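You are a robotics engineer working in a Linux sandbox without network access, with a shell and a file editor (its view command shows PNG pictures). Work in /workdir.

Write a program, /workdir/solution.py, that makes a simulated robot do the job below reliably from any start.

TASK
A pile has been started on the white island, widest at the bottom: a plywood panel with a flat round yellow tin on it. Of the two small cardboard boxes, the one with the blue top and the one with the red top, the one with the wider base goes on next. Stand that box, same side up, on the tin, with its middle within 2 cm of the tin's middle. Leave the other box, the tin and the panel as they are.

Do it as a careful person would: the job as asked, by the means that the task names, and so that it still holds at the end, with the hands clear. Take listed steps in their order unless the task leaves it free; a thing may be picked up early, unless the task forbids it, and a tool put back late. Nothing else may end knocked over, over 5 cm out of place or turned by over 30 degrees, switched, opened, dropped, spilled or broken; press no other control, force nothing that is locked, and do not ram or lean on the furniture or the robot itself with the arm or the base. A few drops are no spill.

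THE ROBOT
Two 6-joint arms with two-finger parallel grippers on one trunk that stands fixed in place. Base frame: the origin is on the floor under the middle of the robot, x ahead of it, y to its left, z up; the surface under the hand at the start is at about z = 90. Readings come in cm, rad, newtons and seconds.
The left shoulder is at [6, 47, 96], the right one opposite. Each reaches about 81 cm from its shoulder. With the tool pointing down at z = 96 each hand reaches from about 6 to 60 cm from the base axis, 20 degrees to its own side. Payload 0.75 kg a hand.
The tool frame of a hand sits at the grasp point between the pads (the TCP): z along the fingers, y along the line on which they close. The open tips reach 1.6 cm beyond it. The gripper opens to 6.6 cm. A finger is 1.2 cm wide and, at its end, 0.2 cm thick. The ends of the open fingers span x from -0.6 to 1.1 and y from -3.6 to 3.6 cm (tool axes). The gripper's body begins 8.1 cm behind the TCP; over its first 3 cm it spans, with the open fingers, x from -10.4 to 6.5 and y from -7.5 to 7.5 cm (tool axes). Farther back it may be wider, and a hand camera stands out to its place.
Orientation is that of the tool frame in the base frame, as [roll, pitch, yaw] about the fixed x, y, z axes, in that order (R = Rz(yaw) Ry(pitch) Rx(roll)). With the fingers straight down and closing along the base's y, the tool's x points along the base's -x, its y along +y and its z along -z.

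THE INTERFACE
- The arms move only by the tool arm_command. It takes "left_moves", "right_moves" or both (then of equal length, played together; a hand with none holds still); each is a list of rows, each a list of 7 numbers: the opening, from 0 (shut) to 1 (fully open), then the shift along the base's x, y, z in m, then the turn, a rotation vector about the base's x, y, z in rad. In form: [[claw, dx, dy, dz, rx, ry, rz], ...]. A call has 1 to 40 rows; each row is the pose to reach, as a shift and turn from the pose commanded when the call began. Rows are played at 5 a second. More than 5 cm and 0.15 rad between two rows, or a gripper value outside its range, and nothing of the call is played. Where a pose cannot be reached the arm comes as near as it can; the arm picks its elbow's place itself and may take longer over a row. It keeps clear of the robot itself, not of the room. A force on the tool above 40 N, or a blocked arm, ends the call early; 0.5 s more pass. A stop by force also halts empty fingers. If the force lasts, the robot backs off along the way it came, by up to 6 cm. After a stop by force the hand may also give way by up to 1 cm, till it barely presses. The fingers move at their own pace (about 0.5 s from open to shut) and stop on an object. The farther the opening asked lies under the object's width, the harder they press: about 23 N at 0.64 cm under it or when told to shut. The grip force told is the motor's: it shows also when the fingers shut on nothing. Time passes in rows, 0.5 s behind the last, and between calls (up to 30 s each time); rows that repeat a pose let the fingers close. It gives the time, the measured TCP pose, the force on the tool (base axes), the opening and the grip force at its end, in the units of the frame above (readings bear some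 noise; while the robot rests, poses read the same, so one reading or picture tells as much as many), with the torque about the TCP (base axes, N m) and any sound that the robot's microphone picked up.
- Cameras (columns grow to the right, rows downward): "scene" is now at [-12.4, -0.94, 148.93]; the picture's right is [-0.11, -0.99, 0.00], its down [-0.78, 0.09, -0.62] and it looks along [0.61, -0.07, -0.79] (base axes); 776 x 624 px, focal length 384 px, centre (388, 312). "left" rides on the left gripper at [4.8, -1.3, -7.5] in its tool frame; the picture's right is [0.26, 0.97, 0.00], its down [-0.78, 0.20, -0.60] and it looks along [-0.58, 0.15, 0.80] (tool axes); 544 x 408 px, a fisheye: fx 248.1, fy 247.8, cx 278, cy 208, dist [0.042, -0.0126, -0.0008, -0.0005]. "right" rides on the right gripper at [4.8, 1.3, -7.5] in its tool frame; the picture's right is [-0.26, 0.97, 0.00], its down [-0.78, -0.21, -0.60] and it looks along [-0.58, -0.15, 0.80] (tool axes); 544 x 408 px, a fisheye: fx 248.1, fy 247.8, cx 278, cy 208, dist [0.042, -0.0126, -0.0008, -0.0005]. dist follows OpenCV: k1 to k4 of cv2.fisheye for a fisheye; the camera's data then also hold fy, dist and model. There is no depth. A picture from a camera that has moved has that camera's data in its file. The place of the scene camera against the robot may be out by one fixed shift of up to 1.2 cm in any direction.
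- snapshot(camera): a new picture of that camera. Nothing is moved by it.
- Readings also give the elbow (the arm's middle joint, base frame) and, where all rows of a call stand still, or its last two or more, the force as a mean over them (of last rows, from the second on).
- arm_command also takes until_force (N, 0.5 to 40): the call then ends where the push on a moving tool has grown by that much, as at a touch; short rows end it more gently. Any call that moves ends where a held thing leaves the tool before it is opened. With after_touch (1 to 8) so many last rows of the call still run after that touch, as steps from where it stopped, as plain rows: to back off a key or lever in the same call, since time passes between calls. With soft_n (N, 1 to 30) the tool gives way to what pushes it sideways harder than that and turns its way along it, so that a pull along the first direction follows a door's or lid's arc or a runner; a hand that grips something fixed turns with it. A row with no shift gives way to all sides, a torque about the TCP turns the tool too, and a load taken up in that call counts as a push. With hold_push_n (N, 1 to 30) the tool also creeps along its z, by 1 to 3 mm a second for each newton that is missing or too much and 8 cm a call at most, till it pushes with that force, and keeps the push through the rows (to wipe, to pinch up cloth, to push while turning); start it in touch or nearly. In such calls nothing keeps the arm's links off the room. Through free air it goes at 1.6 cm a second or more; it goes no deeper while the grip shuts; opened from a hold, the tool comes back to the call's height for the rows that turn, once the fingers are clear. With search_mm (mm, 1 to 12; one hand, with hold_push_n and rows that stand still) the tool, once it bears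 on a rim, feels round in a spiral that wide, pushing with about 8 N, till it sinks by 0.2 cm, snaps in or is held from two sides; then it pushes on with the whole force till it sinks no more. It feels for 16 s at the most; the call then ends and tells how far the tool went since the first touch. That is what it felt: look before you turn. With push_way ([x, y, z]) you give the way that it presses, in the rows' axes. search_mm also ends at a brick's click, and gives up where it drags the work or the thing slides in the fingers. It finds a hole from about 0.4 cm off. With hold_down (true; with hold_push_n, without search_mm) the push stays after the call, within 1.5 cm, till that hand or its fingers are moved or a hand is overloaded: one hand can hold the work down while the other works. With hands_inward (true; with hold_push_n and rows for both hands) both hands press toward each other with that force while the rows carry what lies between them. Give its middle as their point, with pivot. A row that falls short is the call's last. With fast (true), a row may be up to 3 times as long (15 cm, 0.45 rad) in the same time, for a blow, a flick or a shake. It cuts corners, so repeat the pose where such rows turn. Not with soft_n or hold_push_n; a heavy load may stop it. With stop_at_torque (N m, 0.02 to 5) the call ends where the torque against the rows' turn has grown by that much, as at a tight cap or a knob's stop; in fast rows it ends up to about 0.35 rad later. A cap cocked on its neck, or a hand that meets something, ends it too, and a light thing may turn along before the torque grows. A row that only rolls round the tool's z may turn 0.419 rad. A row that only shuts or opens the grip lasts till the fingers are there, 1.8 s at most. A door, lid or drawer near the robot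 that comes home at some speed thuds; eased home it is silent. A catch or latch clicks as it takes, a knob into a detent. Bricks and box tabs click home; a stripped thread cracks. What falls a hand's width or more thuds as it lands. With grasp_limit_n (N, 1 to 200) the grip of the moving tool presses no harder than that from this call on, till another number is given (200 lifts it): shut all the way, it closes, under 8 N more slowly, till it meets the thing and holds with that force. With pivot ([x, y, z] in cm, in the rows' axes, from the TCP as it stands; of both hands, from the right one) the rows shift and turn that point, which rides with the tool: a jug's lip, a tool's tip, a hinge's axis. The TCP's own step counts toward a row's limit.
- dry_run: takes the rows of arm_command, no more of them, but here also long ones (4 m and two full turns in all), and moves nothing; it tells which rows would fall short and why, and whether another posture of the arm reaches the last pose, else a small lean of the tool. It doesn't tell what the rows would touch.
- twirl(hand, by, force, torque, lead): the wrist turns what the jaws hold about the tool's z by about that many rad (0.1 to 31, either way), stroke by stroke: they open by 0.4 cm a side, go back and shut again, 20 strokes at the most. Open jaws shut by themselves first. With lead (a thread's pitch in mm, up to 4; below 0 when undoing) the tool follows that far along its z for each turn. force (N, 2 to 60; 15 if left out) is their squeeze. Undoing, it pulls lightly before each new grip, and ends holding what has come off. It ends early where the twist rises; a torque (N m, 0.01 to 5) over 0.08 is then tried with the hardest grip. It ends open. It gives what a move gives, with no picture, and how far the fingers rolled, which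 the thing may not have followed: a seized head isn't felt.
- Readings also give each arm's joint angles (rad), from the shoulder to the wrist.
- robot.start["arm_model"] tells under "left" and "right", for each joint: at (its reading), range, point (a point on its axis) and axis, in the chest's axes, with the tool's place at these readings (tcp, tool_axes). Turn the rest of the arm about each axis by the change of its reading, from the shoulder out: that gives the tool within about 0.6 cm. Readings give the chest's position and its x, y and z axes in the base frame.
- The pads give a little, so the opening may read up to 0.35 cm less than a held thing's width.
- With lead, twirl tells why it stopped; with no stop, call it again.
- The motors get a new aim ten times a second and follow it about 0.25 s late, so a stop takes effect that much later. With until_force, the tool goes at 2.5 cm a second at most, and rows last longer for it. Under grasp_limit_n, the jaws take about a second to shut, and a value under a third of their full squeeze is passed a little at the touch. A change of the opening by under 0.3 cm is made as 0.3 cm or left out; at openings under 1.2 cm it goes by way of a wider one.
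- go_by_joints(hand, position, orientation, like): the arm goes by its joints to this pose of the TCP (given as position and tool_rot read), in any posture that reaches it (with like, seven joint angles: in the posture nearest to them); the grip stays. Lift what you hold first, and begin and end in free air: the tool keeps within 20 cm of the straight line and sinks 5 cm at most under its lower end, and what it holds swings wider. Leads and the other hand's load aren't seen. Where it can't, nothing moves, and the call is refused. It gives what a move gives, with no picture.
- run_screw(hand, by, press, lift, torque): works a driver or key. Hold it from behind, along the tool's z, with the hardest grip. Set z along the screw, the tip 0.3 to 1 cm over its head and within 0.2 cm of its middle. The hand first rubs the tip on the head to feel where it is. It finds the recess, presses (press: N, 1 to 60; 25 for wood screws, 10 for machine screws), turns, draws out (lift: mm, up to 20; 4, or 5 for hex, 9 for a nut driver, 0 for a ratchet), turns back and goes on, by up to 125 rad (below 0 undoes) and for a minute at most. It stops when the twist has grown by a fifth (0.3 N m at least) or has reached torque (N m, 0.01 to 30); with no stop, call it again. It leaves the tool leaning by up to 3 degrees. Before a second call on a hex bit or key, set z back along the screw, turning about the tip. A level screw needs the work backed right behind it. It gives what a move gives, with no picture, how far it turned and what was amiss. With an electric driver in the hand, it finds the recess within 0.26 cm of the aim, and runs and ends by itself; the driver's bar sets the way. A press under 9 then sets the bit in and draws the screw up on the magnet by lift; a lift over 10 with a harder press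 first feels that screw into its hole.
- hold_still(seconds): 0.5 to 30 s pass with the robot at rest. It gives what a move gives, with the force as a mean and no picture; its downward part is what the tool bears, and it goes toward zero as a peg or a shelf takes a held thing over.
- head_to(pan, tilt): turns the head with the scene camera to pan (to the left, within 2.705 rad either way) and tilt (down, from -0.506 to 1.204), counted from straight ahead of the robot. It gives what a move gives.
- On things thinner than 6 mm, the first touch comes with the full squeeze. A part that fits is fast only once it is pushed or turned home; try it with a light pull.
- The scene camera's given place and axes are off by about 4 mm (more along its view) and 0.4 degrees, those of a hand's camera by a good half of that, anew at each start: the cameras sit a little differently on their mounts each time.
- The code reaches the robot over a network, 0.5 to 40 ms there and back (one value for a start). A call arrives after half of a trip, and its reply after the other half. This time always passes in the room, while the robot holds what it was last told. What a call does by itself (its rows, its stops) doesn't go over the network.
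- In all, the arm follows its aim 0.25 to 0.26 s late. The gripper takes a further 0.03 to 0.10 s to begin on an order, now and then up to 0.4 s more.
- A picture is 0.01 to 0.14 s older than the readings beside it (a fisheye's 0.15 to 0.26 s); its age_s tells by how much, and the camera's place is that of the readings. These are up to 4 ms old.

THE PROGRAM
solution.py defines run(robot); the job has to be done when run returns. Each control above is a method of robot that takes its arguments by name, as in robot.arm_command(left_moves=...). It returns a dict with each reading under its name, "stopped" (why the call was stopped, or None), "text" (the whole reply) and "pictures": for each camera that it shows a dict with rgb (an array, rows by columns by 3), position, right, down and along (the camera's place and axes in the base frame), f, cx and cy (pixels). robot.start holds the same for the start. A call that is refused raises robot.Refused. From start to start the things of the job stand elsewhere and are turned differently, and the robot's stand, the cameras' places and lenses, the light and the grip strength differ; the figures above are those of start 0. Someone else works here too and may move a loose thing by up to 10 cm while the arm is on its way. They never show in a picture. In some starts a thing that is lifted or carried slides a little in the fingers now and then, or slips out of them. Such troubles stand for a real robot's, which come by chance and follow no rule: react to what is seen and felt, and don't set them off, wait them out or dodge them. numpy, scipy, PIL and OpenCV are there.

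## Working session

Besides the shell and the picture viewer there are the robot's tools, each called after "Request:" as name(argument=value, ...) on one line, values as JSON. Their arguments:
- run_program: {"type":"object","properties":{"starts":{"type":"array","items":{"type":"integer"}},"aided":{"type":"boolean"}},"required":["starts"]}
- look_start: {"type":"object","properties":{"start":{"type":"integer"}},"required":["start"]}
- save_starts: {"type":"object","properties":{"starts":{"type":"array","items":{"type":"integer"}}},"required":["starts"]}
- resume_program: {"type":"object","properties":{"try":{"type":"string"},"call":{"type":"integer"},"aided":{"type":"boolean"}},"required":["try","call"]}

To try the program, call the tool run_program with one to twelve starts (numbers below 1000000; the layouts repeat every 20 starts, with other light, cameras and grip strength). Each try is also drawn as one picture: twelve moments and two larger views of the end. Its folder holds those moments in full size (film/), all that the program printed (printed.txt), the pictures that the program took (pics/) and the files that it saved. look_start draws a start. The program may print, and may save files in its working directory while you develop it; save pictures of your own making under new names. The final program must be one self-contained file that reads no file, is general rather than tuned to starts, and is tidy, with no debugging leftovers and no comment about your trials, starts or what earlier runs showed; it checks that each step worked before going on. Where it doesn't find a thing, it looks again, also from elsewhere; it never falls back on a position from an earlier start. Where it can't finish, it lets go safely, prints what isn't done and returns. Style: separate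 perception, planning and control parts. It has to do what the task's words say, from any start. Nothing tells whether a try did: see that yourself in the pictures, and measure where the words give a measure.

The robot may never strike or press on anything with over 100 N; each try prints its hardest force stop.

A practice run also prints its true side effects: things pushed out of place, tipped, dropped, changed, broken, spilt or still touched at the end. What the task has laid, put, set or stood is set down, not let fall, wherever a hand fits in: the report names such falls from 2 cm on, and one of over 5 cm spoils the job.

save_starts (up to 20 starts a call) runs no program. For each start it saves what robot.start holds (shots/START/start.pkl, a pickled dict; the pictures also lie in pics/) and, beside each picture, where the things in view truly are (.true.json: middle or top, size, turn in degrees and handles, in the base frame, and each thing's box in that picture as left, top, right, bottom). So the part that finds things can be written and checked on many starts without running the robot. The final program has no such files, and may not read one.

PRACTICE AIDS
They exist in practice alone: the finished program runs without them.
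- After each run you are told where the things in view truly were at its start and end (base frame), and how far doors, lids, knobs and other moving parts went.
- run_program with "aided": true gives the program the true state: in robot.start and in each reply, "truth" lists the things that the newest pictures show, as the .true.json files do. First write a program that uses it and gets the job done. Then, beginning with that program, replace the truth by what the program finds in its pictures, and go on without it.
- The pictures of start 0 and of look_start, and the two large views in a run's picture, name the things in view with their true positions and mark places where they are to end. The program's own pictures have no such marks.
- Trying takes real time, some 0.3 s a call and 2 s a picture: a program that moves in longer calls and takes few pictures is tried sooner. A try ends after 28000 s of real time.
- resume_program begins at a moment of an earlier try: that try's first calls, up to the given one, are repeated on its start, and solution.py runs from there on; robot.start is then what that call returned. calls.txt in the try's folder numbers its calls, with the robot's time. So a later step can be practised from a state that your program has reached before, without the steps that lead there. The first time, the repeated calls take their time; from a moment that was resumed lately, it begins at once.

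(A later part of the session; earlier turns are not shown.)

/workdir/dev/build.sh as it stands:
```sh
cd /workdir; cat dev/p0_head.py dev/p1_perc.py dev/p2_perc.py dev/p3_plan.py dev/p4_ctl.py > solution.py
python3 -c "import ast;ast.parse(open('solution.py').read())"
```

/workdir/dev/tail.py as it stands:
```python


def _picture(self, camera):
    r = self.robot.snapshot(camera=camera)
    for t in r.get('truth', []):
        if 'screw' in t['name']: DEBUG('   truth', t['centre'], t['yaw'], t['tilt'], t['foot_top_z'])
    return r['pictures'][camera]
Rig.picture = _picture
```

Request:
run_program(starts=[118,115,121,123,125,128,131,136,137,139], aided=true)

```text
start 118: the program ran to its end; ended at 111 s after 85 calls; force stops 0; side effects: none; picture: runs/015_start118/film.png
truly, at the start (base frame, cm): 16 mm screw box middle [21.9, -12.2, 92.5], turned -45.0 degrees; wax tin middle [24.7, 8.5, 92.2], turned -135.0 degrees; staple gun lever middle [45.9, -21.0, 103.0], turned to -0.0 degrees (shut 0.0, open 22.0); plywood back middle [24.7, 8.5, 90.6], turned -43.0 degrees; staple gun middle [44.9, -20.1, 95.5], turned -132.0 degrees; moisture meter switch middle [33.1, 21.8, 94.1], turned to 0.0 degrees (shut 0.0, open 90.0); moisture meter middle [35.9, 19.3, 91.4], turned -132.0 degrees; plywood cleat middle [37.8, -3.9, 90.9], turned -138.0 degrees; cover cap box middle [5.7, 0.0, 94.2], turned -135.0 degrees; clamp carton middle [51.1, 31.8, 95.5], turned -60.0 degrees; oak rail middle [64.0, -39.2, 90.9], turned -47.0 degrees; cordless drill middle [72.1, 0.0, 99.6], turned 41.0 degrees; drill trigger middle [72.8, -0.9, 101.8], slid to -0.0 (shut 0.0, open 1.2)
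truly, at the end (base frame, cm): 16 mm screw box middle [24.9, 8.5, 95.6], turned -70.0 degrees; wax tin middle [24.8, 8.5, 92.2], turned -135.0 degrees; moisture meter switch middle [33.1, 21.8, 94.1], turned to 0.0 degrees (shut 0.0, open 90.0); staple gun lever middle [45.9, -21.0, 103.0], turned to -0.0 degrees (shut 0.0, open 22.0); moisture meter middle [35.9, 19.3, 91.4], turned -132.0 degrees; staple gun middle [44.9, -20.1, 95.5], turned -132.0 degrees; plywood back middle [24.7, 8.5, 90.6], turned -43.0 degrees; clamp carton middle [51.1, 31.8, 95.5], turned -60.0 degrees; cover cap box middle [5.7, 0.0, 94.2], turned -135.0 degrees
truly, parts that move: staple gun lever turns from 0 (shut) to 22 (open) degrees: -0 at the start, -0 to -0 on the way, -0 at the end; moisture meter switch turns from 0 (shut) to 90 (open) degrees: 0 at the start, 0 to 0 on the way, 0 at the end; drill trigger slides from 0 (shut) to 12 (open) mm: -0 at the start, -0 to -0 on the way, -0 at the end
The blue box has the wider base: 8.3 x 6.0 cm against 7.0 x 4.5 cm.
prelude the box is not where it was seen
The blue box has the wider base: 8.4 x 6.0 cm against 6.9 x 4.5 cm.
result 0.05206349962908228

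start 115: the program ran to its end; ended at 129 s after 99 calls; force stops 0; side effects: none; picture: runs/015_start115/film.png
truly, at the start (base frame, cm): 16 mm screw box middle [18.5, -11.8, 92.5], turned -45.0 degrees; wax tin middle [31.8, 8.5, 92.2], turned -135.0 degrees; plywood back middle [31.8, 8.5, 90.6], turned -43.0 degrees; cover cap box middle [12.7, 0.0, 94.2], turned -135.0 degrees; moisture meter switch middle [40.2, 21.8, 94.1], turned to 0.0 degrees (shut 0.0, open 90.0); moisture meter middle [43.0, 19.3, 91.4], turned -132.0 degrees; plywood cleat middle [44.9, -3.9, 90.9], turned -138.0 degrees; staple gun lever middle [52.9, -21.0, 103.0], turned to -0.0 degrees (shut 0.0, open 22.0); staple gun middle [51.9, -20.1, 95.5], turned -132.0 degrees; clamp carton middle [58.1, 31.8, 95.5], turned -60.0 degrees
truly, at the end (base frame, cm): 16 mm screw box middle [31.7, 8.5, 95.6], turned 48.0 degrees; wax tin middle [31.8, 8.5, 92.2], turned -135.0 degrees; moisture meter switch middle [40.2, 21.8, 94.1], turned to 0.0 degrees (shut 0.0, open 90.0); moisture meter middle [43.0, 19.3, 91.4], turned -132.0 degrees; staple gun lever middle [52.9, -21.0, 103.0], turned to -0.0 degrees (shut 0.0, open 22.0); plywood back middle [31.8, 8.5, 90.6], turned -43.0 degrees; staple gun middle [51.9, -20.1, 95.5], turned -132.0 degrees; cover cap box middle [12.7, 0.0, 94.2], turned -135.0 degrees
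truly, parts that move: moisture meter switch turns from 0 (shut) to 90 (open) degrees: 0 at the start, 0 to 0 on the way, 0 at the end; staple gun lever turns from 0 (shut) to 22 (open) degrees: -0 at the start, -0 to -0 on the way, -0 at the end
The blue box has the wider base: 8.4 x 6.0 cm against 7.1 x 4.5 cm.
prelude the hand's camera does not see the box where it should be
The blue box has the wider base: 8.4 x 6.0 cm against 7.1 x 4.5 cm.
result 0.09304521832086597

start 121: the program ran to its end; ended at 106 s after 79 calls; force stops 0; side effects: none; picture: runs/015_start121/film.png
truly, at the start (base frame, cm): 16 mm screw box middle [17.9, -22.4, 92.5], turned -45.0 degrees; wax tin middle [28.3, 5.0, 92.2], turned -135.0 degrees; staple gun lever middle [49.4, -24.6, 103.0], turned to -0.0 degrees (shut 0.0, open 22.0); staple gun middle [48.4, -23.7, 95.5], turned -132.0 degrees; plywood cleat middle [41.4, -7.4, 90.9], turned -138.0 degrees; moisture meter switch middle [36.7, 18.3, 94.1], turned to 0.0 degrees (shut 0.0, open 90.0); cover cap box middle [9.2, -3.5, 94.2], turned -135.0 degrees; clamp carton middle [54.6, 28.2, 95.5], turned -60.0 degrees; moisture meter middle [39.4, 15.8, 91.4], turned -132.0 degrees; plywood back middle [28.3, 5.0, 90.6], turned -43.0 degrees
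truly, at the end (base frame, cm): 16 mm screw box middle [27.7, 4.8, 95.6], turned -86.0 degrees; wax tin middle [28.3, 5.0, 92.2], turned -135.0 degrees; moisture meter switch middle [36.7, 18.3, 94.1], turned to 0.0 degrees (shut 0.0, open 90.0); staple gun lever middle [49.4, -24.6, 103.0], turned to -0.0 degrees (shut 0.0, open 22.0); moisture meter middle [39.4, 15.8, 91.4], turned -132.0 degrees; staple gun middle [48.4, -23.7, 95.5], turned -132.0 degrees; plywood back middle [28.3, 5.0, 90.6], turned -43.0 degrees; cover cap box middle [9.2, -3.5, 94.2], turned -135.0 degrees; clamp carton middle [54.6, 28.2, 95.5], turned -60.0 degrees; plywood cleat middle [41.4, -7.4, 90.9], turned -138.0 degrees
truly, parts that move: staple gun lever turns from 0 (shut) to 22 (open) degrees: -0 at the start, -0 to -0 on the way, -0 at the end; moisture meter switch turns from 0 (shut) to 90 (open) degrees: 0 at the start, 0 to 0 on the way, 0 at the end
The blue box has the wider base: 8.4 x 5.9 cm against 7.0 x 4.5 cm.
prelude the box is not where it was seen
The blue box has the wider base: 8.4 x 5.9 cm against 7.0 x 4.5 cm.
result 0.41463869161799877

start 123: the program ran to its end; ended at 139 s after 116 calls; force stops 0; side effects: none; picture: runs/015_start123/film.png
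truly, at the start (base frame, cm): 16 mm screw box middle [6.9, -12.1, 92.5], turned -45.0 degrees; wax tin middle [28.3, 12.0, 92.2], turned -135.0 degrees; plywood back middle [28.3, 12.0, 90.6], turned -43.0 degrees; staple gun lever middle [49.4, -17.5, 103.0], turned to -0.0 degrees (shut 0.0, open 22.0); staple gun middle [48.4, -16.6, 95.5], turned -132.0 degrees; moisture meter switch middle [36.7, 25.3, 94.1], turned to 0.0 degrees (shut 0.0, open 90.0); plywood cleat middle [41.4, -0.3, 90.9], turned -138.0 degrees; cover cap box middle [9.2, 3.5, 94.2], turned -135.0 degrees; moisture meter middle [39.4, 22.8, 91.4], turned -132.0 degrees; clamp carton middle [54.6, 35.3, 95.5], turned -60.0 degrees
truly, at the end (base frame, cm): 16 mm screw box middle [27.9, 12.1, 95.6], turned -97.0 degrees; wax tin middle [28.3, 12.1, 92.2], turned -135.0 degrees; moisture meter switch middle [36.7, 25.3, 94.1], turned to 0.0 degrees (shut 0.0, open 90.0); moisture meter middle [39.4, 22.8, 91.4], turned -132.0 degrees; plywood back middle [28.3, 12.0, 90.6], turned -43.0 degrees; staple gun lever middle [49.4, -17.5, 103.0], turned to -0.0 degrees (shut 0.0, open 22.0); cover cap box middle [9.2, 3.5, 94.2], turned -135.0 degrees; staple gun middle [48.4, -16.6, 95.5], turned -132.0 degrees; clamp carton middle [54.6, 35.3, 95.5], turned -60.0 degrees
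truly, parts that move: staple gun lever turns from 0 (shut) to 22 (open) degrees: -0 at the start, -0 to -0 on the way, -0 at the end; moisture meter switch turns from 0 (shut) to 90 (open) degrees: 0 at the start, 0 to 0 on the way, 0 at the end
The blue box has the wider base: 8.5 x 6.1 cm against 7.1 x 4.6 cm.
The blue box has the wider base: 8.6 x 6.1 cm against 7.1 x 4.6 cm.
Setback: the box is not where it was seen.
Setback: the box slipped out of the fingers.
result 0.41394034693767695

start 125: the program ran to its end; ended at 107 s after 85 calls; force stops 0; side effects: none; picture: runs/015_start125/film.png
truly, at the start (base frame, cm): 16 mm screw box middle [13.9, -10.2, 92.5], turned -45.0 degrees; wax tin middle [31.8, 8.5, 92.2], turned -135.0 degrees; plywood back middle [31.8, 8.5, 90.6], turned -43.0 degrees; moisture meter switch middle [40.2, 21.8, 94.1], turned to 0.0 degrees (shut 0.0, open 90.0); cover cap box middle [12.7, 0.0, 94.2], turned -135.0 degrees; moisture meter middle [43.0, 19.3, 91.4], turned -132.0 degrees; plywood cleat middle [44.9, -3.9, 90.9], turned -138.0 degrees; staple gun lever middle [52.9, -21.0, 103.0], turned to -0.0 degrees (shut 0.0, open 22.0); staple gun middle [51.9, -20.1, 95.5], turned -132.0 degrees; clamp carton middle [58.1, 31.8, 95.5], turned -60.0 degrees
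truly, at the end (base frame, cm): 16 mm screw box middle [31.8, 8.5, 95.6], turned -88.0 degrees; wax tin middle [31.8, 8.5, 92.2], turned -135.0 degrees; moisture meter switch middle [40.2, 21.8, 94.1], turned to 0.0 degrees (shut 0.0, open 90.0); moisture meter middle [43.0, 19.3, 91.4], turned -132.0 degrees; staple gun lever middle [52.9, -21.0, 103.0], turned to -0.0 degrees (shut 0.0, open 22.0); plywood back middle [31.8, 8.5, 90.6], turned -43.0 degrees; staple gun middle [51.9, -20.1, 95.5], turned -132.0 degrees; cover cap box middle [12.7, 0.0, 94.2], turned -135.0 degrees; clamp carton middle [58.1, 31.8, 95.5], turned -60.0 degrees
truly, parts that move: moisture meter switch turns from 0 (shut) to 90 (open) degrees: 0 at the start, 0 to 0 on the way, 0 at the end; staple gun lever turns from 0 (shut) to 22 (open) degrees: -0 at the start, -0 to -0 on the way, -0 at the end
The blue box has the wider base: 8.5 x 6.1 cm against 7.1 x 4.6 cm.
prelude the hand's camera does not see the box where it should be
The blue box has the wider base: 8.5 x 6.0 cm against 7.1 x 4.6 cm.
result 0.09722522810915211

start 128: the program ran to its end; ended at 118 s after 82 calls; force stops 0; side effects: none; picture: runs/015_start128/film.png
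truly, at the start (base frame, cm): 16 mm screw box middle [24.8, -6.8, 92.5], turned -45.0 degrees; wax tin middle [24.7, 15.6, 92.2], turned -135.0 degrees; moisture meter switch middle [33.1, 28.9, 94.1], turned to 0.0 degrees (shut 0.0, open 90.0); staple gun lever middle [45.9, -13.9, 103.0], turned to -0.0 degrees (shut 0.0, open 22.0); plywood back middle [24.7, 15.6, 90.6], turned -43.0 degrees; moisture meter middle [35.9, 26.4, 91.4], turned -132.0 degrees; staple gun middle [44.9, -13.0, 95.5], turned -132.0 degrees; plywood cleat middle [37.8, 3.2, 90.9], turned -138.0 degrees; cover cap box middle [5.7, 7.1, 94.2], turned -135.0 degrees; clamp carton middle [51.1, 38.8, 95.5], turned -60.0 degrees; cordless drill middle [72.1, 7.0, 99.6], turned 41.0 degrees
truly, at the end (base frame, cm): 16 mm screw box middle [24.5, 15.9, 95.6], turned 62.0 degrees; wax tin middle [24.7, 15.7, 92.2], turned -135.0 degrees; moisture meter switch middle [33.1, 28.9, 94.1], turned to 0.0 degrees (shut 0.0, open 90.0); moisture meter middle [35.9, 26.4, 91.4], turned -132.0 degrees; plywood back middle [24.7, 15.6, 90.6], turned -43.0 degrees; staple gun lever middle [45.9, -13.9, 103.0], turned to -0.0 degrees (shut 0.0, open 22.0); clamp carton middle [51.1, 38.8, 95.5], turned -60.0 degrees; cover cap box middle [5.7, 7.1, 94.2], turned -135.0 degrees; staple gun middle [44.9, -13.0, 95.5], turned -132.0 degrees
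truly, parts that move: moisture meter switch turns from 0 (shut) to 90 (open) degrees: 0 at the start, 0 to 0 on the way, 0 at the end; staple gun lever turns from 0 (shut) to 22 (open) degrees: -0 at the start, -0 to -0 on the way, -0 at the end; drill trigger slides from 0 (shut) to 12 (open) mm: -0 at the start, -0 to -0 on the way, -0 at the end
The blue box has the wider base: 8.4 x 6.0 cm against 7.1 x 4.5 cm.
The blue box has the wider base: 8.5 x 6.0 cm against 7.1 x 4.5 cm.
result 0.4214807008199495

start 131: the program ran to its end; ended at 112 s after 80 calls; force stops 0; side effects: none; picture: runs/015_start131/film.png
truly, at the start (base frame, cm): 16 mm screw box middle [13.6, -17.3, 92.5], turned -45.0 degrees; wax tin middle [31.8, 8.5, 92.2], turned -135.0 degrees; plywood back middle [31.8, 8.5, 90.6], turned -43.0 degrees; cover cap box middle [12.7, 0.0, 94.2], turned -135.0 degrees; moisture meter switch middle [40.2, 21.8, 94.1], turned to 0.0 degrees (shut 0.0, open 90.0); staple gun lever middle [52.9, -21.0, 103.0], turned to -0.0 degrees (shut 0.0, open 22.0); plywood cleat middle [44.9, -3.9, 90.9], turned -138.0 degrees; moisture meter middle [43.0, 19.3, 91.4], turned -132.0 degrees; staple gun middle [51.9, -20.1, 95.5], turned -132.0 degrees; clamp carton middle [58.1, 31.8, 95.5], turned -60.0 degrees
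truly, at the end (base frame, cm): 16 mm screw box middle [31.9, 8.4, 95.6], turned 54.0 degrees; wax tin middle [31.8, 8.5, 92.2], turned -135.0 degrees; moisture meter switch middle [40.2, 21.8, 94.1], turned to 0.0 degrees (shut 0.0, open 90.0); moisture meter middle [43.0, 19.3, 91.4], turned -132.0 degrees; staple gun lever middle [52.9, -21.0, 103.0], turned to -0.0 degrees (shut 0.0, open 22.0); plywood back middle [31.8, 8.5, 90.6], turned -43.0 degrees; staple gun middle [51.9, -20.1, 95.5], turned -132.0 degrees; cover cap box middle [12.7, 0.0, 94.2], turned -135.0 degrees
truly, parts that move: moisture meter switch turns from 0 (shut) to 90 (open) degrees: 0 at the start, 0 to 0 on the way, 0 at the end; staple gun lever turns from 0 (shut) to 22 (open) degrees: -0 at the start, -0 to -0 on the way, -0 at the end
The blue box has the wider base: 8.6 x 6.1 cm against 7.1 x 4.6 cm.
The blue box has the wider base: 8.5 x 6.1 cm against 7.1 x 4.6 cm.
result 0.25067897989255095

start 136: the program ran to its end; ended at 123 s after 95 calls; force stops 0; side effects: none; picture: runs/015_start136/film.png
truly, at the start (base frame, cm): 16 mm screw box middle [3.5, -12.1, 92.5], turned -45.0 degrees; wax tin middle [24.7, 8.5, 92.2], turned -135.0 degrees; staple gun lever middle [45.9, -21.0, 103.0], turned to -0.0 degrees (shut 0.0, open 22.0); plywood back middle [24.7, 8.5, 90.6], turned -43.0 degrees; staple gun middle [44.9, -20.1, 95.5], turned -132.0 degrees; moisture meter switch middle [33.1, 21.8, 94.1], turned to 0.0 degrees (shut 0.0, open 90.0); moisture meter middle [35.9, 19.3, 91.4], turned -132.0 degrees; plywood cleat middle [37.8, -3.9, 90.9], turned -138.0 degrees; cover cap box middle [5.7, 0.0, 94.2], turned -135.0 degrees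; clamp carton middle [51.1, 31.8, 95.5], turned -60.0 degrees; oak rail middle [64.0, -39.2, 90.9], turned -47.0 degrees; cordless drill middle [72.1, 0.0, 99.6], turned 41.0 degrees
truly, at the end (base frame, cm): 16 mm screw box middle [24.1, 8.6, 95.6], turned 51.0 degrees; wax tin middle [24.7, 8.5, 92.2], turned -135.0 degrees; moisture meter switch middle [33.1, 21.8, 94.1], turned to 0.0 degrees (shut 0.0, open 90.0); staple gun lever middle [45.9, -21.0, 103.0], turned to -0.0 degrees (shut 0.0, open 22.0); moisture meter middle [35.9, 19.3, 91.4], turned -132.0 degrees; staple gun middle [44.9, -20.1, 95.5], turned -132.0 degrees; plywood back middle [24.7, 8.5, 90.6], turned -43.0 degrees; clamp carton middle [51.1, 31.8, 95.5], turned -60.0 degrees; cover cap box middle [5.7, 0.0, 94.2], turned -135.0 degrees
truly, parts that move: staple gun lever turns from 0 (shut) to 22 (open) degrees: -0 at the start, -0 to -0 on the way, -0 at the end; moisture meter switch turns from 0 (shut) to 90 (open) degrees: 0 at the start, 0 to 0 on the way, 0 at the end
The blue box has the wider base: 8.3 x 5.9 cm against 6.9 x 4.5 cm.
The blue box has the wider base: 8.3 x 5.9 cm against 6.9 x 4.5 cm.
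Setback: the box slipped out of the fingers.
The box slid 0.5 cm in the fingers.
result 0.6936935107540293

start 137: the program ran to its end; ended at 118 s after 85 calls; force stops 0; side effects: none; picture: runs/015_start137/film.png
truly, at the start (base frame, cm): 16 mm screw box middle [27.2, -6.8, 92.5], turned -45.0 degrees; wax tin middle [31.8, 8.5, 92.2], turned -135.0 degrees; plywood back middle [31.8, 8.5, 90.6], turned -43.0 degrees; moisture meter switch middle [40.2, 21.8, 94.1], turned to 0.0 degrees (shut 0.0, open 90.0); cover cap box middle [12.7, 0.0, 94.2], turned -135.0 degrees; moisture meter middle [43.0, 19.3, 91.4], turned -132.0 degrees; plywood cleat middle [44.9, -3.9, 90.9], turned -138.0 degrees; staple gun lever middle [52.9, -21.0, 103.0], turned to -0.0 degrees (shut 0.0, open 22.0); staple gun middle [51.9, -20.1, 95.5], turned -132.0 degrees; clamp carton middle [58.1, 31.8, 95.5], turned -60.0 degrees
truly, at the end (base frame, cm): 16 mm screw box middle [31.3, 8.6, 95.6], turned -101.0 degrees; wax tin middle [31.8, 8.5, 92.2], turned -135.0 degrees; moisture meter switch middle [40.2, 21.8, 94.1], turned to 0.0 degrees (shut 0.0, open 90.0); moisture meter middle [43.0, 19.3, 91.4], turned -132.0 degrees; staple gun lever middle [52.9, -21.0, 103.0], turned to -0.0 degrees (shut 0.0, open 22.0); plywood back middle [31.8, 8.5, 90.6], turned -43.0 degrees; staple gun middle [51.9, -20.1, 95.5], turned -132.0 degrees; cover cap box middle [12.7, 0.0, 94.2], turned -135.0 degrees
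truly, parts that move: moisture meter switch turns from 0 (shut) to 90 (open) degrees: 0 at the start, 0 to 0 on the way, 0 at the end; staple gun lever turns from 0 (shut) to 22 (open) degrees: -0 at the start, -0 to -0 on the way, -0 at the end
The blue box has the wider base: 8.5 x 6.0 cm against 7.1 x 4.6 cm.
The blue box has the wider base: 8.5 x 6.0 cm against 7.1 x 4.6 cm.
Setback: the box is not where it was seen.
result 0.37640183713565906

start 139: the program ran to its end; ended at 105 s after 84 calls; force stops 0; side effects: none; picture: runs/015_start139/film.png
truly, at the start (base frame, cm): 16 mm screw box middle [12.9, -13.2, 92.5], turned -45.0 degrees; wax tin middle [28.3, 12.0, 92.2], turned -135.0 degrees; plywood back middle [28.3, 12.0, 90.6], turned -43.0 degrees; moisture meter switch middle [36.7, 25.3, 94.1], turned to 0.0 degrees (shut 0.0, open 90.0); staple gun lever middle [49.4, -17.5, 103.0], turned to -0.0 degrees (shut 0.0, open 22.0); cover cap box middle [9.2, 3.5, 94.2], turned -135.0 degrees; moisture meter middle [39.4, 22.8, 91.4], turned -132.0 degrees; staple gun middle [48.4, -16.6, 95.5], turned -132.0 degrees; plywood cleat middle [41.4, -0.3, 90.9], turned -138.0 degrees; clamp carton middle [54.6, 35.3, 95.5], turned -60.0 degrees
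truly, at the end (base frame, cm): 16 mm screw box middle [28.1, 12.2, 95.6], turned -82.0 degrees; wax tin middle [28.3, 12.1, 92.2], turned -135.0 degrees; moisture meter switch middle [36.7, 25.3, 94.1], turned to 0.0 degrees (shut 0.0, open 90.0); moisture meter middle [39.4, 22.8, 91.4], turned -132.0 degrees; plywood back middle [28.3, 12.0, 90.6], turned -43.0 degrees; staple gun lever middle [49.4, -17.5, 103.0], turned to -0.0 degrees (shut 0.0, open 22.0); cover cap box middle [9.2, 3.5, 94.2], turned -135.0 degrees; staple gun middle [48.4, -16.6, 95.5], turned -132.0 degrees; clamp carton middle [54.6, 35.3, 95.5], turned -60.0 degrees
truly, parts that move: moisture meter switch turns from 0 (shut) to 90 (open) degrees: 0 at the start, 0 to 0 on the way, 0 at the end; staple gun lever turns from 0 (shut) to 22 (open) degrees: -0 at the start, -0 to -0 on the way, -0 at the end
The blue box has the wider base: 8.6 x 6.1 cm against 7.1 x 4.5 cm.
prelude the box is not where it was seen
The blue box has the wider base: 8.6 x 6.1 cm against 7.1 x 4.5 cm.
result 0.294981724420707
```

```bash
cd /workdir; sh dev/build.sh; cat dev/tail.py dev/inject.py >> solution.py; printf 'SEED=0\nDRANGE=(2,9)\n' >> solution.py
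```

```text
(no output)
```

Request:
run_program(starts=[42,140,141,143,146,148,149,151,154,157], aided=true)

```text
start 42: the program ran to its end; ended at 144 s after 112 calls; force stops 0; side effects: none; picture: runs/016_start42/film.png
truly, at the start (base frame, cm): 16 mm screw box middle [18.8, -10.3, 92.5], turned -45.0 degrees; wax tin middle [24.7, 15.6, 92.2], turned -135.0 degrees; moisture meter switch middle [33.1, 28.9, 94.1], turned to 0.0 degrees (shut 0.0, open 90.0); plywood back middle [24.7, 15.6, 90.6], turned -43.0 degrees; staple gun lever middle [45.9, -14.0, 103.0], turned to -0.0 degrees (shut 0.0, open 22.0); moisture meter middle [35.9, 26.4, 91.4], turned -132.0 degrees; staple gun middle [44.9, -13.1, 95.5], turned -132.0 degrees; plywood cleat middle [37.8, 3.2, 90.9], turned -138.0 degrees; cover cap box middle [5.7, 7.1, 94.2], turned -135.0 degrees; clamp carton middle [51.1, 38.8, 95.5], turned -60.0 degrees; cordless drill middle [72.1, 7.0, 99.6], turned 41.0 degrees; drill trigger middle [72.8, 6.2, 101.8], slid to -0.0 (shut 0.0, open 1.2)
truly, at the end (base frame, cm): 16 mm screw box middle [24.6, 15.7, 95.6], turned -84.0 degrees; wax tin middle [24.8, 15.6, 92.2], turned -135.0 degrees; moisture meter switch middle [33.1, 28.9, 94.1], turned to 0.0 degrees (shut 0.0, open 90.0); moisture meter middle [35.9, 26.4, 91.4], turned -132.0 degrees; plywood back middle [24.8, 15.6, 90.6], turned -43.0 degrees; staple gun lever middle [45.9, -14.0, 103.0], turned to -0.0 degrees (shut 0.0, open 22.0); clamp carton middle [51.1, 38.8, 95.5], turned -60.0 degrees; cover cap box middle [5.7, 7.1, 94.2], turned -135.0 degrees; staple gun middle [44.9, -13.1, 95.5], turned -132.0 degrees; plywood cleat middle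 [37.8, 3.2, 90.9], turned -138.0 degrees
truly, parts that move: moisture meter switch turns from 0 (shut) to 90 (open) degrees: 0 at the start, 0 to 0 on the way, 0 at the end; staple gun lever turns from 0 (shut) to 22 (open) degrees: -0 at the start, -0 to -0 on the way, -0 at the end; drill trigger slides from 0 (shut) to 12 (open) mm: -0 at the start, -0 to -0 on the way, -0 at the end
The blue box has the wider base: 8.5 x 6.0 cm against 7.1 x 4.6 cm.
INJECT D 7.1 [(9.5, 21, [90.0, 98.0])]
Setback: the box slipped out of the fingers.
Setback: the box does not stand as it seemed to.
The box slid 1.7 cm in the fingers.
Setback: this grip does not reach the tin.
The box slid 0.5 cm in the fingers.
Done: the box stands on the tin, 0.1 cm from its middle.

start 140: the program ran to its end; ended at 103 s after 76 calls; force stops 0; side effects: none; picture: runs/016_start140/film.png
truly, at the start (base frame, cm): 16 mm screw box middle [15.0, -11.7, 92.5], turned -45.0 degrees; wax tin middle [24.7, 8.5, 92.2], turned -135.0 degrees; staple gun lever middle [45.9, -21.0, 103.0], turned to -0.0 degrees (shut 0.0, open 22.0); plywood back middle [24.7, 8.5, 90.6], turned -43.0 degrees; staple gun middle [44.9, -20.1, 95.5], turned -132.0 degrees; plywood cleat middle [37.8, -3.9, 90.9], turned -138.0 degrees; moisture meter switch middle [33.1, 21.8, 94.1], turned to 0.0 degrees (shut 0.0, open 90.0); moisture meter middle [35.9, 19.3, 91.4], turned -132.0 degrees; cover cap box middle [5.7, 0.0, 94.2], turned -135.0 degrees; clamp carton middle [51.1, 31.8, 95.5], turned -60.0 degrees; cordless drill middle [72.1, 0.0, 99.6], turned 41.0 degrees; oak rail middle [64.0, -39.2, 90.9], turned -47.0 degrees
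truly, at the end (base frame, cm): 16 mm screw box middle [24.5, 8.6, 95.6], turned -90.0 degrees; wax tin middle [24.8, 8.5, 92.2], turned -135.0 degrees; moisture meter switch middle [33.1, 21.8, 94.1], turned to 0.0 degrees (shut 0.0, open 90.0); staple gun lever middle [45.9, -21.0, 103.0], turned to -0.0 degrees (shut 0.0, open 22.0); moisture meter middle [35.9, 19.3, 91.4], turned -132.0 degrees; staple gun middle [44.9, -20.1, 95.5], turned -132.0 degrees; plywood back middle [24.8, 8.5, 90.6], turned -43.0 degrees; clamp carton middle [51.1, 31.8, 95.5], turned -60.0 degrees; cover cap box middle [5.7, 0.0, 94.2], turned -135.0 degrees; plywood cleat middle [37.8, -3.9, 90.9], turned -138.0 degrees
truly, parts that move: staple gun lever turns from 0 (shut) to 22 (open) degrees: -0 at the start, -0 to -0 on the way, -0 at the end; moisture meter switch turns from 0 (shut) to 90 (open) degrees: 0 at the start, 0 to 0 on the way, 0 at the end
The blue box has the wider base: 8.5 x 6.1 cm against 7.1 x 4.6 cm.
INJECT D 6.8 [(10.1, 15, [90.0, 97.0])]
Setback: the box slipped out of the fingers.
Setback: the box does not stand as it seemed to.
Done: the box stands on the tin, 0.3 cm from its middle.

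start 141: the program ran to its end; ended at 109 s after 88 calls; force stops 0; side effects: none; picture: runs/016_start141/film.png
truly, at the start (base frame, cm): 16 mm screw box middle [17.9, -22.4, 92.5], turned -45.0 degrees; wax tin middle [28.3, 4.9, 92.2], turned -135.0 degrees; staple gun lever middle [49.4, -24.6, 103.0], turned to -0.0 degrees (shut 0.0, open 22.0); staple gun middle [48.4, -23.7, 95.5], turned -132.0 degrees; clamp carton middle [54.6, 28.2, 95.5], turned -60.0 degrees; moisture meter switch middle [36.7, 18.3, 94.1], turned to 0.0 degrees (shut 0.0, open 90.0); plywood cleat middle [41.4, -7.4, 90.9], turned -138.0 degrees; oak rail middle [67.5, -42.8, 90.9], turned -47.0 degrees; moisture meter middle [39.4, 15.8, 91.4], turned -132.0 degrees
truly, at the end (base frame, cm): 16 mm screw box middle [27.8, 5.1, 95.6], turned -76.0 degrees; wax tin middle [28.3, 5.0, 92.2], turned -135.0 degrees; moisture meter switch middle [36.7, 18.3, 94.1], turned to 0.0 degrees (shut 0.0, open 90.0); staple gun lever middle [49.4, -24.6, 103.0], turned to -0.0 degrees (shut 0.0, open 22.0); moisture meter middle [39.4, 15.8, 91.4], turned -132.0 degrees; staple gun middle [48.4, -23.7, 95.5], turned -132.0 degrees; plywood back middle [28.3, 5.0, 90.6], turned -43.0 degrees; cover cap box middle [9.2, -3.5, 94.2], turned -135.0 degrees; clamp carton middle [54.6, 28.2, 95.5], turned -60.0 degrees; plywood cleat middle [41.4, -7.4, 90.9], turned -138.0 degrees
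truly, parts that move: staple gun lever turns from 0 (shut) to 22 (open) degrees: -0 at the start, -0 to -0 on the way, -0 at the end; moisture meter switch turns from 0 (shut) to 90 (open) degrees: 0 at the start, 0 to 0 on the way, 0 at the end
The blue box has the wider base: 8.4 x 6.0 cm against 7.1 x 4.5 cm.
Setback: the box is not where it was seen.
The box slid 1.0 cm in the fingers.
INJECT D 8.8 [(10.2, 13, [90.0, 97.1])]
Setback: the box slipped out of the fingers.
Done: the box stands on the tin, 0.5 cm from its middle.

start 143: the program ran to its end; ended at 110 s after 92 calls; force stops 0; side effects: none; picture: runs/016_start143/film.png
truly, at the start (base frame, cm): 16 mm screw box middle [6.9, -12.1, 92.5], turned -45.0 degrees; wax tin middle [28.3, 12.0, 92.2], turned -135.0 degrees; plywood back middle [28.3, 12.0, 90.6], turned -43.0 degrees; moisture meter switch middle [36.7, 25.3, 94.1], turned to 0.0 degrees (shut 0.0, open 90.0); staple gun lever middle [49.4, -17.5, 103.0], turned to -0.0 degrees (shut 0.0, open 22.0); moisture meter middle [39.4, 22.8, 91.4], turned -132.0 degrees; cover cap box middle [9.2, 3.5, 94.2], turned -135.0 degrees; staple gun middle [48.4, -16.6, 95.5], turned -132.0 degrees; plywood cleat middle [41.4, -0.4, 90.9], turned -138.0 degrees; clamp carton middle [54.6, 35.3, 95.5], turned -60.0 degrees
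truly, at the end (base frame, cm): 16 mm screw box middle [28.4, 12.0, 95.6], turned -102.0 degrees; wax tin middle [28.3, 12.1, 92.2], turned -135.0 degrees; moisture meter switch middle [36.7, 25.3, 94.1], turned to 0.0 degrees (shut 0.0, open 90.0); moisture meter middle [39.4, 22.8, 91.4], turned -132.0 degrees; plywood back middle [28.3, 12.0, 90.6], turned -43.0 degrees; staple gun lever middle [49.4, -17.5, 103.0], turned to -0.0 degrees (shut 0.0, open 22.0); cover cap box middle [9.2, 3.5, 94.2], turned -135.0 degrees; clamp carton middle [54.6, 35.3, 95.5], turned -60.0 degrees; staple gun middle [48.4, -16.6, 95.5], turned -132.0 degrees
truly, parts that move: moisture meter switch turns from 0 (shut) to 90 (open) degrees: 0 at the start, 0 to 0 on the way, 0 at the end; staple gun lever turns from 0 (shut) to 22 (open) degrees: -0 at the start, -0 to -0 on the way, -0 at the end
The blue box has the wider base: 8.4 x 6.0 cm against 7.0 x 4.5 cm.
Setback: the box is not where it was seen.
INJECT D 2.7 [(2.8, 0, [93.1, 98.1])]
The box slid 3.0 cm in the fingers.
Setback: this grip does not reach the tin.
Done: the box stands on the tin, 0.2 cm from its middle.

start 146: the program ran to its end; ended at 169 s after 134 calls; force stops 0; side effects: none; picture: runs/016_start146/film.png
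truly, at the start (base frame, cm): 16 mm screw box middle [13.1, -16.2, 92.5], turned -45.0 degrees; wax tin middle [24.7, 8.5, 92.2], turned -135.0 degrees; staple gun lever middle [45.9, -21.0, 103.0], turned to -0.0 degrees (shut 0.0, open 22.0); staple gun middle [44.9, -20.1, 95.5], turned -132.0 degrees; plywood back middle [24.7, 8.5, 90.6], turned -43.0 degrees; plywood cleat middle [37.8, -3.9, 90.9], turned -138.0 degrees; moisture meter switch middle [33.1, 21.8, 94.1], turned to 0.0 degrees (shut 0.0, open 90.0); moisture meter middle [35.9, 19.3, 91.4], turned -132.0 degrees; cover cap box middle [5.7, 0.0, 94.2], turned -135.0 degrees; oak rail middle [64.0, -39.2, 90.9], turned -47.0 degrees; clamp carton middle [51.1, 31.8, 95.5], turned -60.0 degrees; cordless drill middle [72.1, 0.0, 99.6], turned 41.0 degrees
truly, at the end (base frame, cm): 16 mm screw box middle [24.7, 8.8, 95.6], turned -75.0 degrees; wax tin middle [24.8, 8.5, 92.2], turned -135.0 degrees; moisture meter switch middle [33.1, 21.8, 94.1], turned to 0.0 degrees (shut 0.0, open 90.0); staple gun lever middle [45.9, -21.0, 103.0], turned to -0.0 degrees (shut 0.0, open 22.0); moisture meter middle [35.9, 19.3, 91.4], turned -132.0 degrees; staple gun middle [44.9, -20.1, 95.5], turned -132.0 degrees; plywood back middle [24.8, 8.5, 90.6], turned -43.0 degrees; clamp carton middle [51.1, 31.8, 95.5], turned -60.0 degrees; cover cap box middle [5.7, 0.0, 94.2], turned -135.0 degrees; plywood cleat middle [37.8, -3.9, 90.9], turned -138.0 degrees
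truly, parts that move: staple gun lever turns from 0 (shut) to 22 (open) degrees: -0 at the start, -0 to -0 on the way, -0 at the end; moisture meter switch turns from 0 (shut) to 90 (open) degrees: 0 at the start, 0 to 0 on the way, 0 at the end; drill trigger slides from 0 (shut) to 12 (open) mm: -0 at the start, -0 to -0 on the way, -0 at the end
The blue box has the wider base: 8.5 x 6.0 cm against 7.1 x 4.5 cm.
Setback: the box is not where it was seen.
Setback: the box slipped out of the fingers.
Setback: the box slipped out of the fingers.
INJECT D 8.6 [(10.5, 13, [90.0, 97.0])]
Setback: the box slipped out of the fingers.
Done: the box stands on the tin, 0.3 cm from its middle.

start 148: the program ran to its end; ended at 226 s after 149 calls; force stops 0; side effects: none; picture: runs/016_start148/film.png
truly, at the start (base frame, cm): 16 mm screw box middle [24.7, -6.8, 92.5], turned -45.0 degrees; wax tin middle [24.7, 15.6, 92.2], turned -135.0 degrees; moisture meter switch middle [33.1, 28.9, 94.1], turned to 0.0 degrees (shut 0.0, open 90.0); moisture meter middle [35.9, 26.4, 91.4], turned -132.0 degrees; staple gun lever middle [45.9, -14.0, 103.0], turned to -0.0 degrees (shut 0.0, open 22.0); staple gun middle [44.9, -13.1, 95.5], turned -132.0 degrees; plywood cleat middle [37.8, 3.2, 90.9], turned -138.0 degrees; plywood back middle [24.7, 15.6, 90.6], turned -43.0 degrees; clamp carton middle [51.1, 38.8, 95.5], turned -60.0 degrees; cover cap box middle [5.7, 7.1, 94.2], turned -135.0 degrees; cordless drill middle [72.1, 7.0, 99.6], turned 41.0 degrees; drill trigger middle [72.8, 6.2, 101.8], slid to -0.0 (shut 0.0, open 1.2)
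truly, at the end (base frame, cm): 16 mm screw box middle [24.8, 15.9, 95.6], turned 96.0 degrees; wax tin middle [24.7, 15.6, 92.2], turned -135.0 degrees; moisture meter switch middle [33.1, 28.9, 94.1], turned to 0.0 degrees (shut 0.0, open 90.0); moisture meter middle [35.9, 26.4, 91.4], turned -132.0 degrees; plywood back middle [24.7, 15.6, 90.6], turned -43.0 degrees; staple gun lever middle [45.9, -14.0, 103.0], turned to -0.0 degrees (shut 0.0, open 22.0); clamp carton middle [51.1, 38.8, 95.5], turned -60.0 degrees; cover cap box middle [5.7, 7.1, 94.2], turned -135.0 degrees; staple gun middle [44.9, -13.1, 95.5], turned -132.0 degrees; plywood cleat middle [37.8, 3.2, 90.9], turned -138.0 degrees
truly, parts that move: moisture meter switch turns from 0 (shut) to 90 (open) degrees: 0 at the start, 0 to 0 on the way, 0 at the end; staple gun lever turns from 0 (shut) to 22 (open) degrees: -0 at the start, -0 to -0 on the way, -0 at the end; drill trigger slides from 0 (shut) to 12 (open) mm: -0 at the start, -0 to -0 on the way, -0 at the end
The blue box has the wider base: 8.6 x 6.1 cm against 7.2 x 4.6 cm.
Setback: the box slipped out of the fingers.
INJECT D 6.6 [(7.9, 18, [91.2, 97.8])]
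Setback: the box slipped out of the fingers.
Setback: the box does not stand as it seemed to.
Setback: the box slipped out of the fingers.
Setback: the box slipped out of the fingers.
The box slid 0.5 cm in the fingers.
Done: the box stands on the tin, 0.4 cm from its middle.

start 149: the program ran to its end; ended at 281 s after 204 calls; force stops 0; side effects: none; picture: runs/016_start149/film.png
truly, at the start (base frame, cm): 16 mm screw box middle [18.2, -7.9, 92.5], turned -45.0 degrees; wax tin middle [24.7, 15.6, 92.2], turned -135.0 degrees; moisture meter switch middle [33.1, 28.9, 94.1], turned to 0.0 degrees (shut 0.0, open 90.0); plywood back middle [24.7, 15.6, 90.6], turned -43.0 degrees; staple gun lever middle [45.9, -14.0, 103.0], turned to -0.0 degrees (shut 0.0, open 22.0); moisture meter middle [35.9, 26.4, 91.4], turned -132.0 degrees; staple gun middle [44.9, -13.1, 95.5], turned -132.0 degrees; plywood cleat middle [37.8, 3.2, 90.9], turned -138.0 degrees; cover cap box middle [5.7, 7.1, 94.2], turned -135.0 degrees; clamp carton middle [51.1, 38.8, 95.5], turned -60.0 degrees; cordless drill middle [72.1, 7.0, 99.6], turned 41.0 degrees
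truly, at the end (base frame, cm): 16 mm screw box middle [24.6, 15.8, 95.6], turned -91.0 degrees; wax tin middle [24.8, 15.6, 92.2], turned -135.0 degrees; moisture meter switch middle [33.1, 28.9, 94.1], turned to 0.0 degrees (shut 0.0, open 90.0); moisture meter middle [35.9, 26.4, 91.4], turned -132.0 degrees; plywood back middle [24.7, 15.6, 90.6], turned -43.0 degrees; staple gun lever middle [45.9, -14.0, 103.0], turned to -0.0 degrees (shut 0.0, open 22.0); clamp carton middle [51.1, 38.8, 95.5], turned -60.0 degrees; cover cap box middle [5.7, 7.1, 94.2], turned -135.0 degrees; staple gun middle [44.9, -13.1, 95.5], turned -132.0 degrees
truly, parts that move: moisture meter switch turns from 0 (shut) to 90 (open) degrees: 0 at the start, 0 to 0 on the way, 0 at the end; staple gun lever turns from 0 (shut) to 22 (open) degrees: -0 at the start, -0 to -0 on the way, -0 at the end
The blue box has the wider base: 8.5 x 6.1 cm against 7.1 x 4.6 cm.
Setback: the box hangs by its rim and is put down to be taken anew.
Setback: the box hangs by its rim and is put down to be taken anew.
Setback: the box slipped out of the fingers.
Setback: the box hangs by its rim and is put down to be taken anew.
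The box slid 0.6 cm in the fingers.
INJECT D 4.0 [(7.2, 26, [91.2, 98.3])]
Setback: the box slipped out of the fingers.
Setback: the box does not stand as it seemed to.
The box slid 0.5 cm in the fingers.
Done: the box stands on the tin, 0.3 cm from its middle.

start 151: the program ran to its end; ended at 156 s after 109 calls; force stops 0; side effects: none; picture: runs/016_start151/film.png
truly, at the start (base frame, cm): 16 mm screw box middle [13.6, -17.3, 92.5], turned -45.0 degrees; wax tin middle [31.8, 8.5, 92.2], turned -135.0 degrees; plywood back middle [31.8, 8.5, 90.6], turned -43.0 degrees; cover cap box middle [12.7, 0.0, 94.2], turned -135.0 degrees; staple gun lever middle [52.9, -21.0, 103.0], turned to -0.0 degrees (shut 0.0, open 22.0); moisture meter switch middle [40.2, 21.8, 94.1], turned to 0.0 degrees (shut 0.0, open 90.0); staple gun middle [51.9, -20.1, 95.5], turned -132.0 degrees; moisture meter middle [43.0, 19.3, 91.4], turned -132.0 degrees; plywood cleat middle [44.9, -3.9, 90.9], turned -138.0 degrees; clamp carton middle [58.1, 31.8, 95.5], turned -60.0 degrees
truly, at the end (base frame, cm): 16 mm screw box middle [31.6, 8.8, 95.6], turned -132.0 degrees; wax tin middle [31.9, 8.5, 92.2], turned -136.0 degrees; moisture meter switch middle [40.2, 21.8, 94.1], turned to 0.0 degrees (shut 0.0, open 90.0); moisture meter middle [43.0, 19.3, 91.4], turned -132.0 degrees; staple gun lever middle [52.9, -21.0, 103.0], turned to -0.0 degrees (shut 0.0, open 22.0); plywood back middle [31.8, 8.5, 90.6], turned -43.0 degrees; staple gun middle [51.9, -20.1, 95.5], turned -132.0 degrees; cover cap box middle [12.7, 0.0, 94.2], turned -135.0 degrees
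truly, parts that move: staple gun lever turns from 0 (shut) to 22 (open) degrees: -0 at the start, -0 to -0 on the way, -0 at the end; moisture meter switch turns from 0 (shut) to 90 (open) degrees: 0 at the start, 0 to 0 on the way, 0 at the end
The blue box has the wider base: 8.7 x 6.2 cm against 7.2 x 4.6 cm.
Setback: the box slipped out of the fingers.
INJECT D 3.5 [(4.2, 3, [92.9, 98.4])]
Setback: the box slipped out of the fingers.
Setback: the box does not stand as it seemed to.
Done: the box stands on the tin, 0.5 cm from its middle.

start 154: the program ran to its end; ended at 66 s after 48 calls; force stops 0; side effects: none; picture: runs/016_start154/film.png
truly, at the start (base frame, cm): 16 mm screw box middle [27.5, -17.6, 92.5], turned -45.0 degrees; wax tin middle [24.7, 8.5, 92.2], turned -135.0 degrees; staple gun lever middle [45.9, -21.0, 103.0], turned to -0.0 degrees (shut 0.0, open 22.0); staple gun middle [44.9, -20.1, 95.5], turned -132.0 degrees; plywood back middle [24.7, 8.5, 90.6], turned -43.0 degrees; plywood cleat middle [37.8, -3.9, 90.9], turned -138.0 degrees; moisture meter switch middle [33.1, 21.8, 94.1], turned to 0.0 degrees (shut 0.0, open 90.0); moisture meter middle [35.9, 19.3, 91.4], turned -132.0 degrees; cover cap box middle [5.7, 0.0, 94.2], turned -135.0 degrees; clamp carton middle [51.1, 31.8, 95.5], turned -60.0 degrees; oak rail middle [64.0, -39.2, 90.9], turned -47.0 degrees; cordless drill middle [72.1, 0.0, 99.6], turned 41.0 degrees
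truly, at the end (base frame, cm): 16 mm screw box middle [24.5, 8.8, 95.6], turned 63.0 degrees; wax tin middle [24.8, 8.5, 92.2], turned -135.0 degrees; moisture meter switch middle [33.1, 21.8, 94.1], turned to 0.0 degrees (shut 0.0, open 90.0); staple gun lever middle [45.9, -21.0, 103.0], turned to -0.0 degrees (shut 0.0, open 22.0); moisture meter middle [35.9, 19.3, 91.4], turned -132.0 degrees; staple gun middle [44.9, -20.1, 95.5], turned -132.0 degrees; plywood back middle [24.7, 8.5, 90.6], turned -43.0 degrees; clamp carton middle [51.1, 31.8, 95.5], turned -60.0 degrees; cover cap box middle [5.7, 0.0, 94.2], turned -135.0 degrees
truly, parts that move: staple gun lever turns from 0 (shut) to 22 (open) degrees: -0 at the start, -0 to -0 on the way, -0 at the end; moisture meter switch turns from 0 (shut) to 90 (open) degrees: 0 at the start, 0 to 0 on the way, 0 at the end
The blue box has the wider base: 8.5 x 6.0 cm against 7.0 x 4.5 cm.
INJECT D 3.3 [(2.9, 0, [93.1, 98.2])]
The box slid 2.6 cm in the fingers.
The box slid 0.6 cm in the fingers.
The box slid 0.4 cm in the fingers.
Done: the box stands on the tin, 0.5 cm from its middle.

start 157: the program ran to its end; ended at 107 s after 80 calls; force stops 0; side effects: none; picture: runs/016_start157/film.png
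truly, at the start (base frame, cm): 16 mm screw box middle [27.2, -6.8, 92.5], turned -45.0 degrees; wax tin middle [31.8, 8.5, 92.2], turned -135.0 degrees; plywood back middle [31.8, 8.5, 90.6], turned -43.0 degrees; moisture meter switch middle [40.2, 21.8, 94.1], turned to 0.0 degrees (shut 0.0, open 90.0); cover cap box middle [12.7, 0.0, 94.2], turned -135.0 degrees; moisture meter middle [43.0, 19.3, 91.4], turned -132.0 degrees; plywood cleat middle [44.9, -3.9, 90.9], turned -138.0 degrees; staple gun lever middle [52.9, -21.0, 103.0], turned to -0.0 degrees (shut 0.0, open 22.0); staple gun middle [51.9, -20.1, 95.5], turned -132.0 degrees; clamp carton middle [58.1, 31.8, 95.5], turned -60.0 degrees
truly, at the end (base frame, cm): 16 mm screw box middle [31.1, 8.7, 95.6], turned -101.0 degrees; wax tin middle [31.8, 8.5, 92.2], turned -135.0 degrees; moisture meter switch middle [40.2, 21.8, 94.1], turned to 0.0 degrees (shut 0.0, open 90.0); moisture meter middle [43.0, 19.3, 91.4], turned -132.0 degrees; staple gun lever middle [52.9, -21.0, 103.0], turned to -0.0 degrees (shut 0.0, open 22.0); plywood back middle [31.8, 8.5, 90.6], turned -43.0 degrees; staple gun middle [51.9, -20.1, 95.5], turned -132.0 degrees; cover cap box middle [12.7, 0.0, 94.2], turned -135.0 degrees
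truly, parts that move: moisture meter switch turns from 0 (shut) to 90 (open) degrees: 0 at the start, 0 to 0 on the way, 0 at the end; staple gun lever turns from 0 (shut) to 22 (open) degrees: -0 at the start, -0 to -0 on the way, -0 at the end
The blue box has the wider base: 8.3 x 5.9 cm against 7.0 x 4.5 cm.
INJECT D 5.5 [(6.0, 22, [91.2, 99.1])]
The box slid 5.8 cm in the fingers.
Setback: this grip does not reach the tin.
Setback: the box does not stand as it seemed to.
Done: the box stands on the tin, 0.8 cm from its middle.
```

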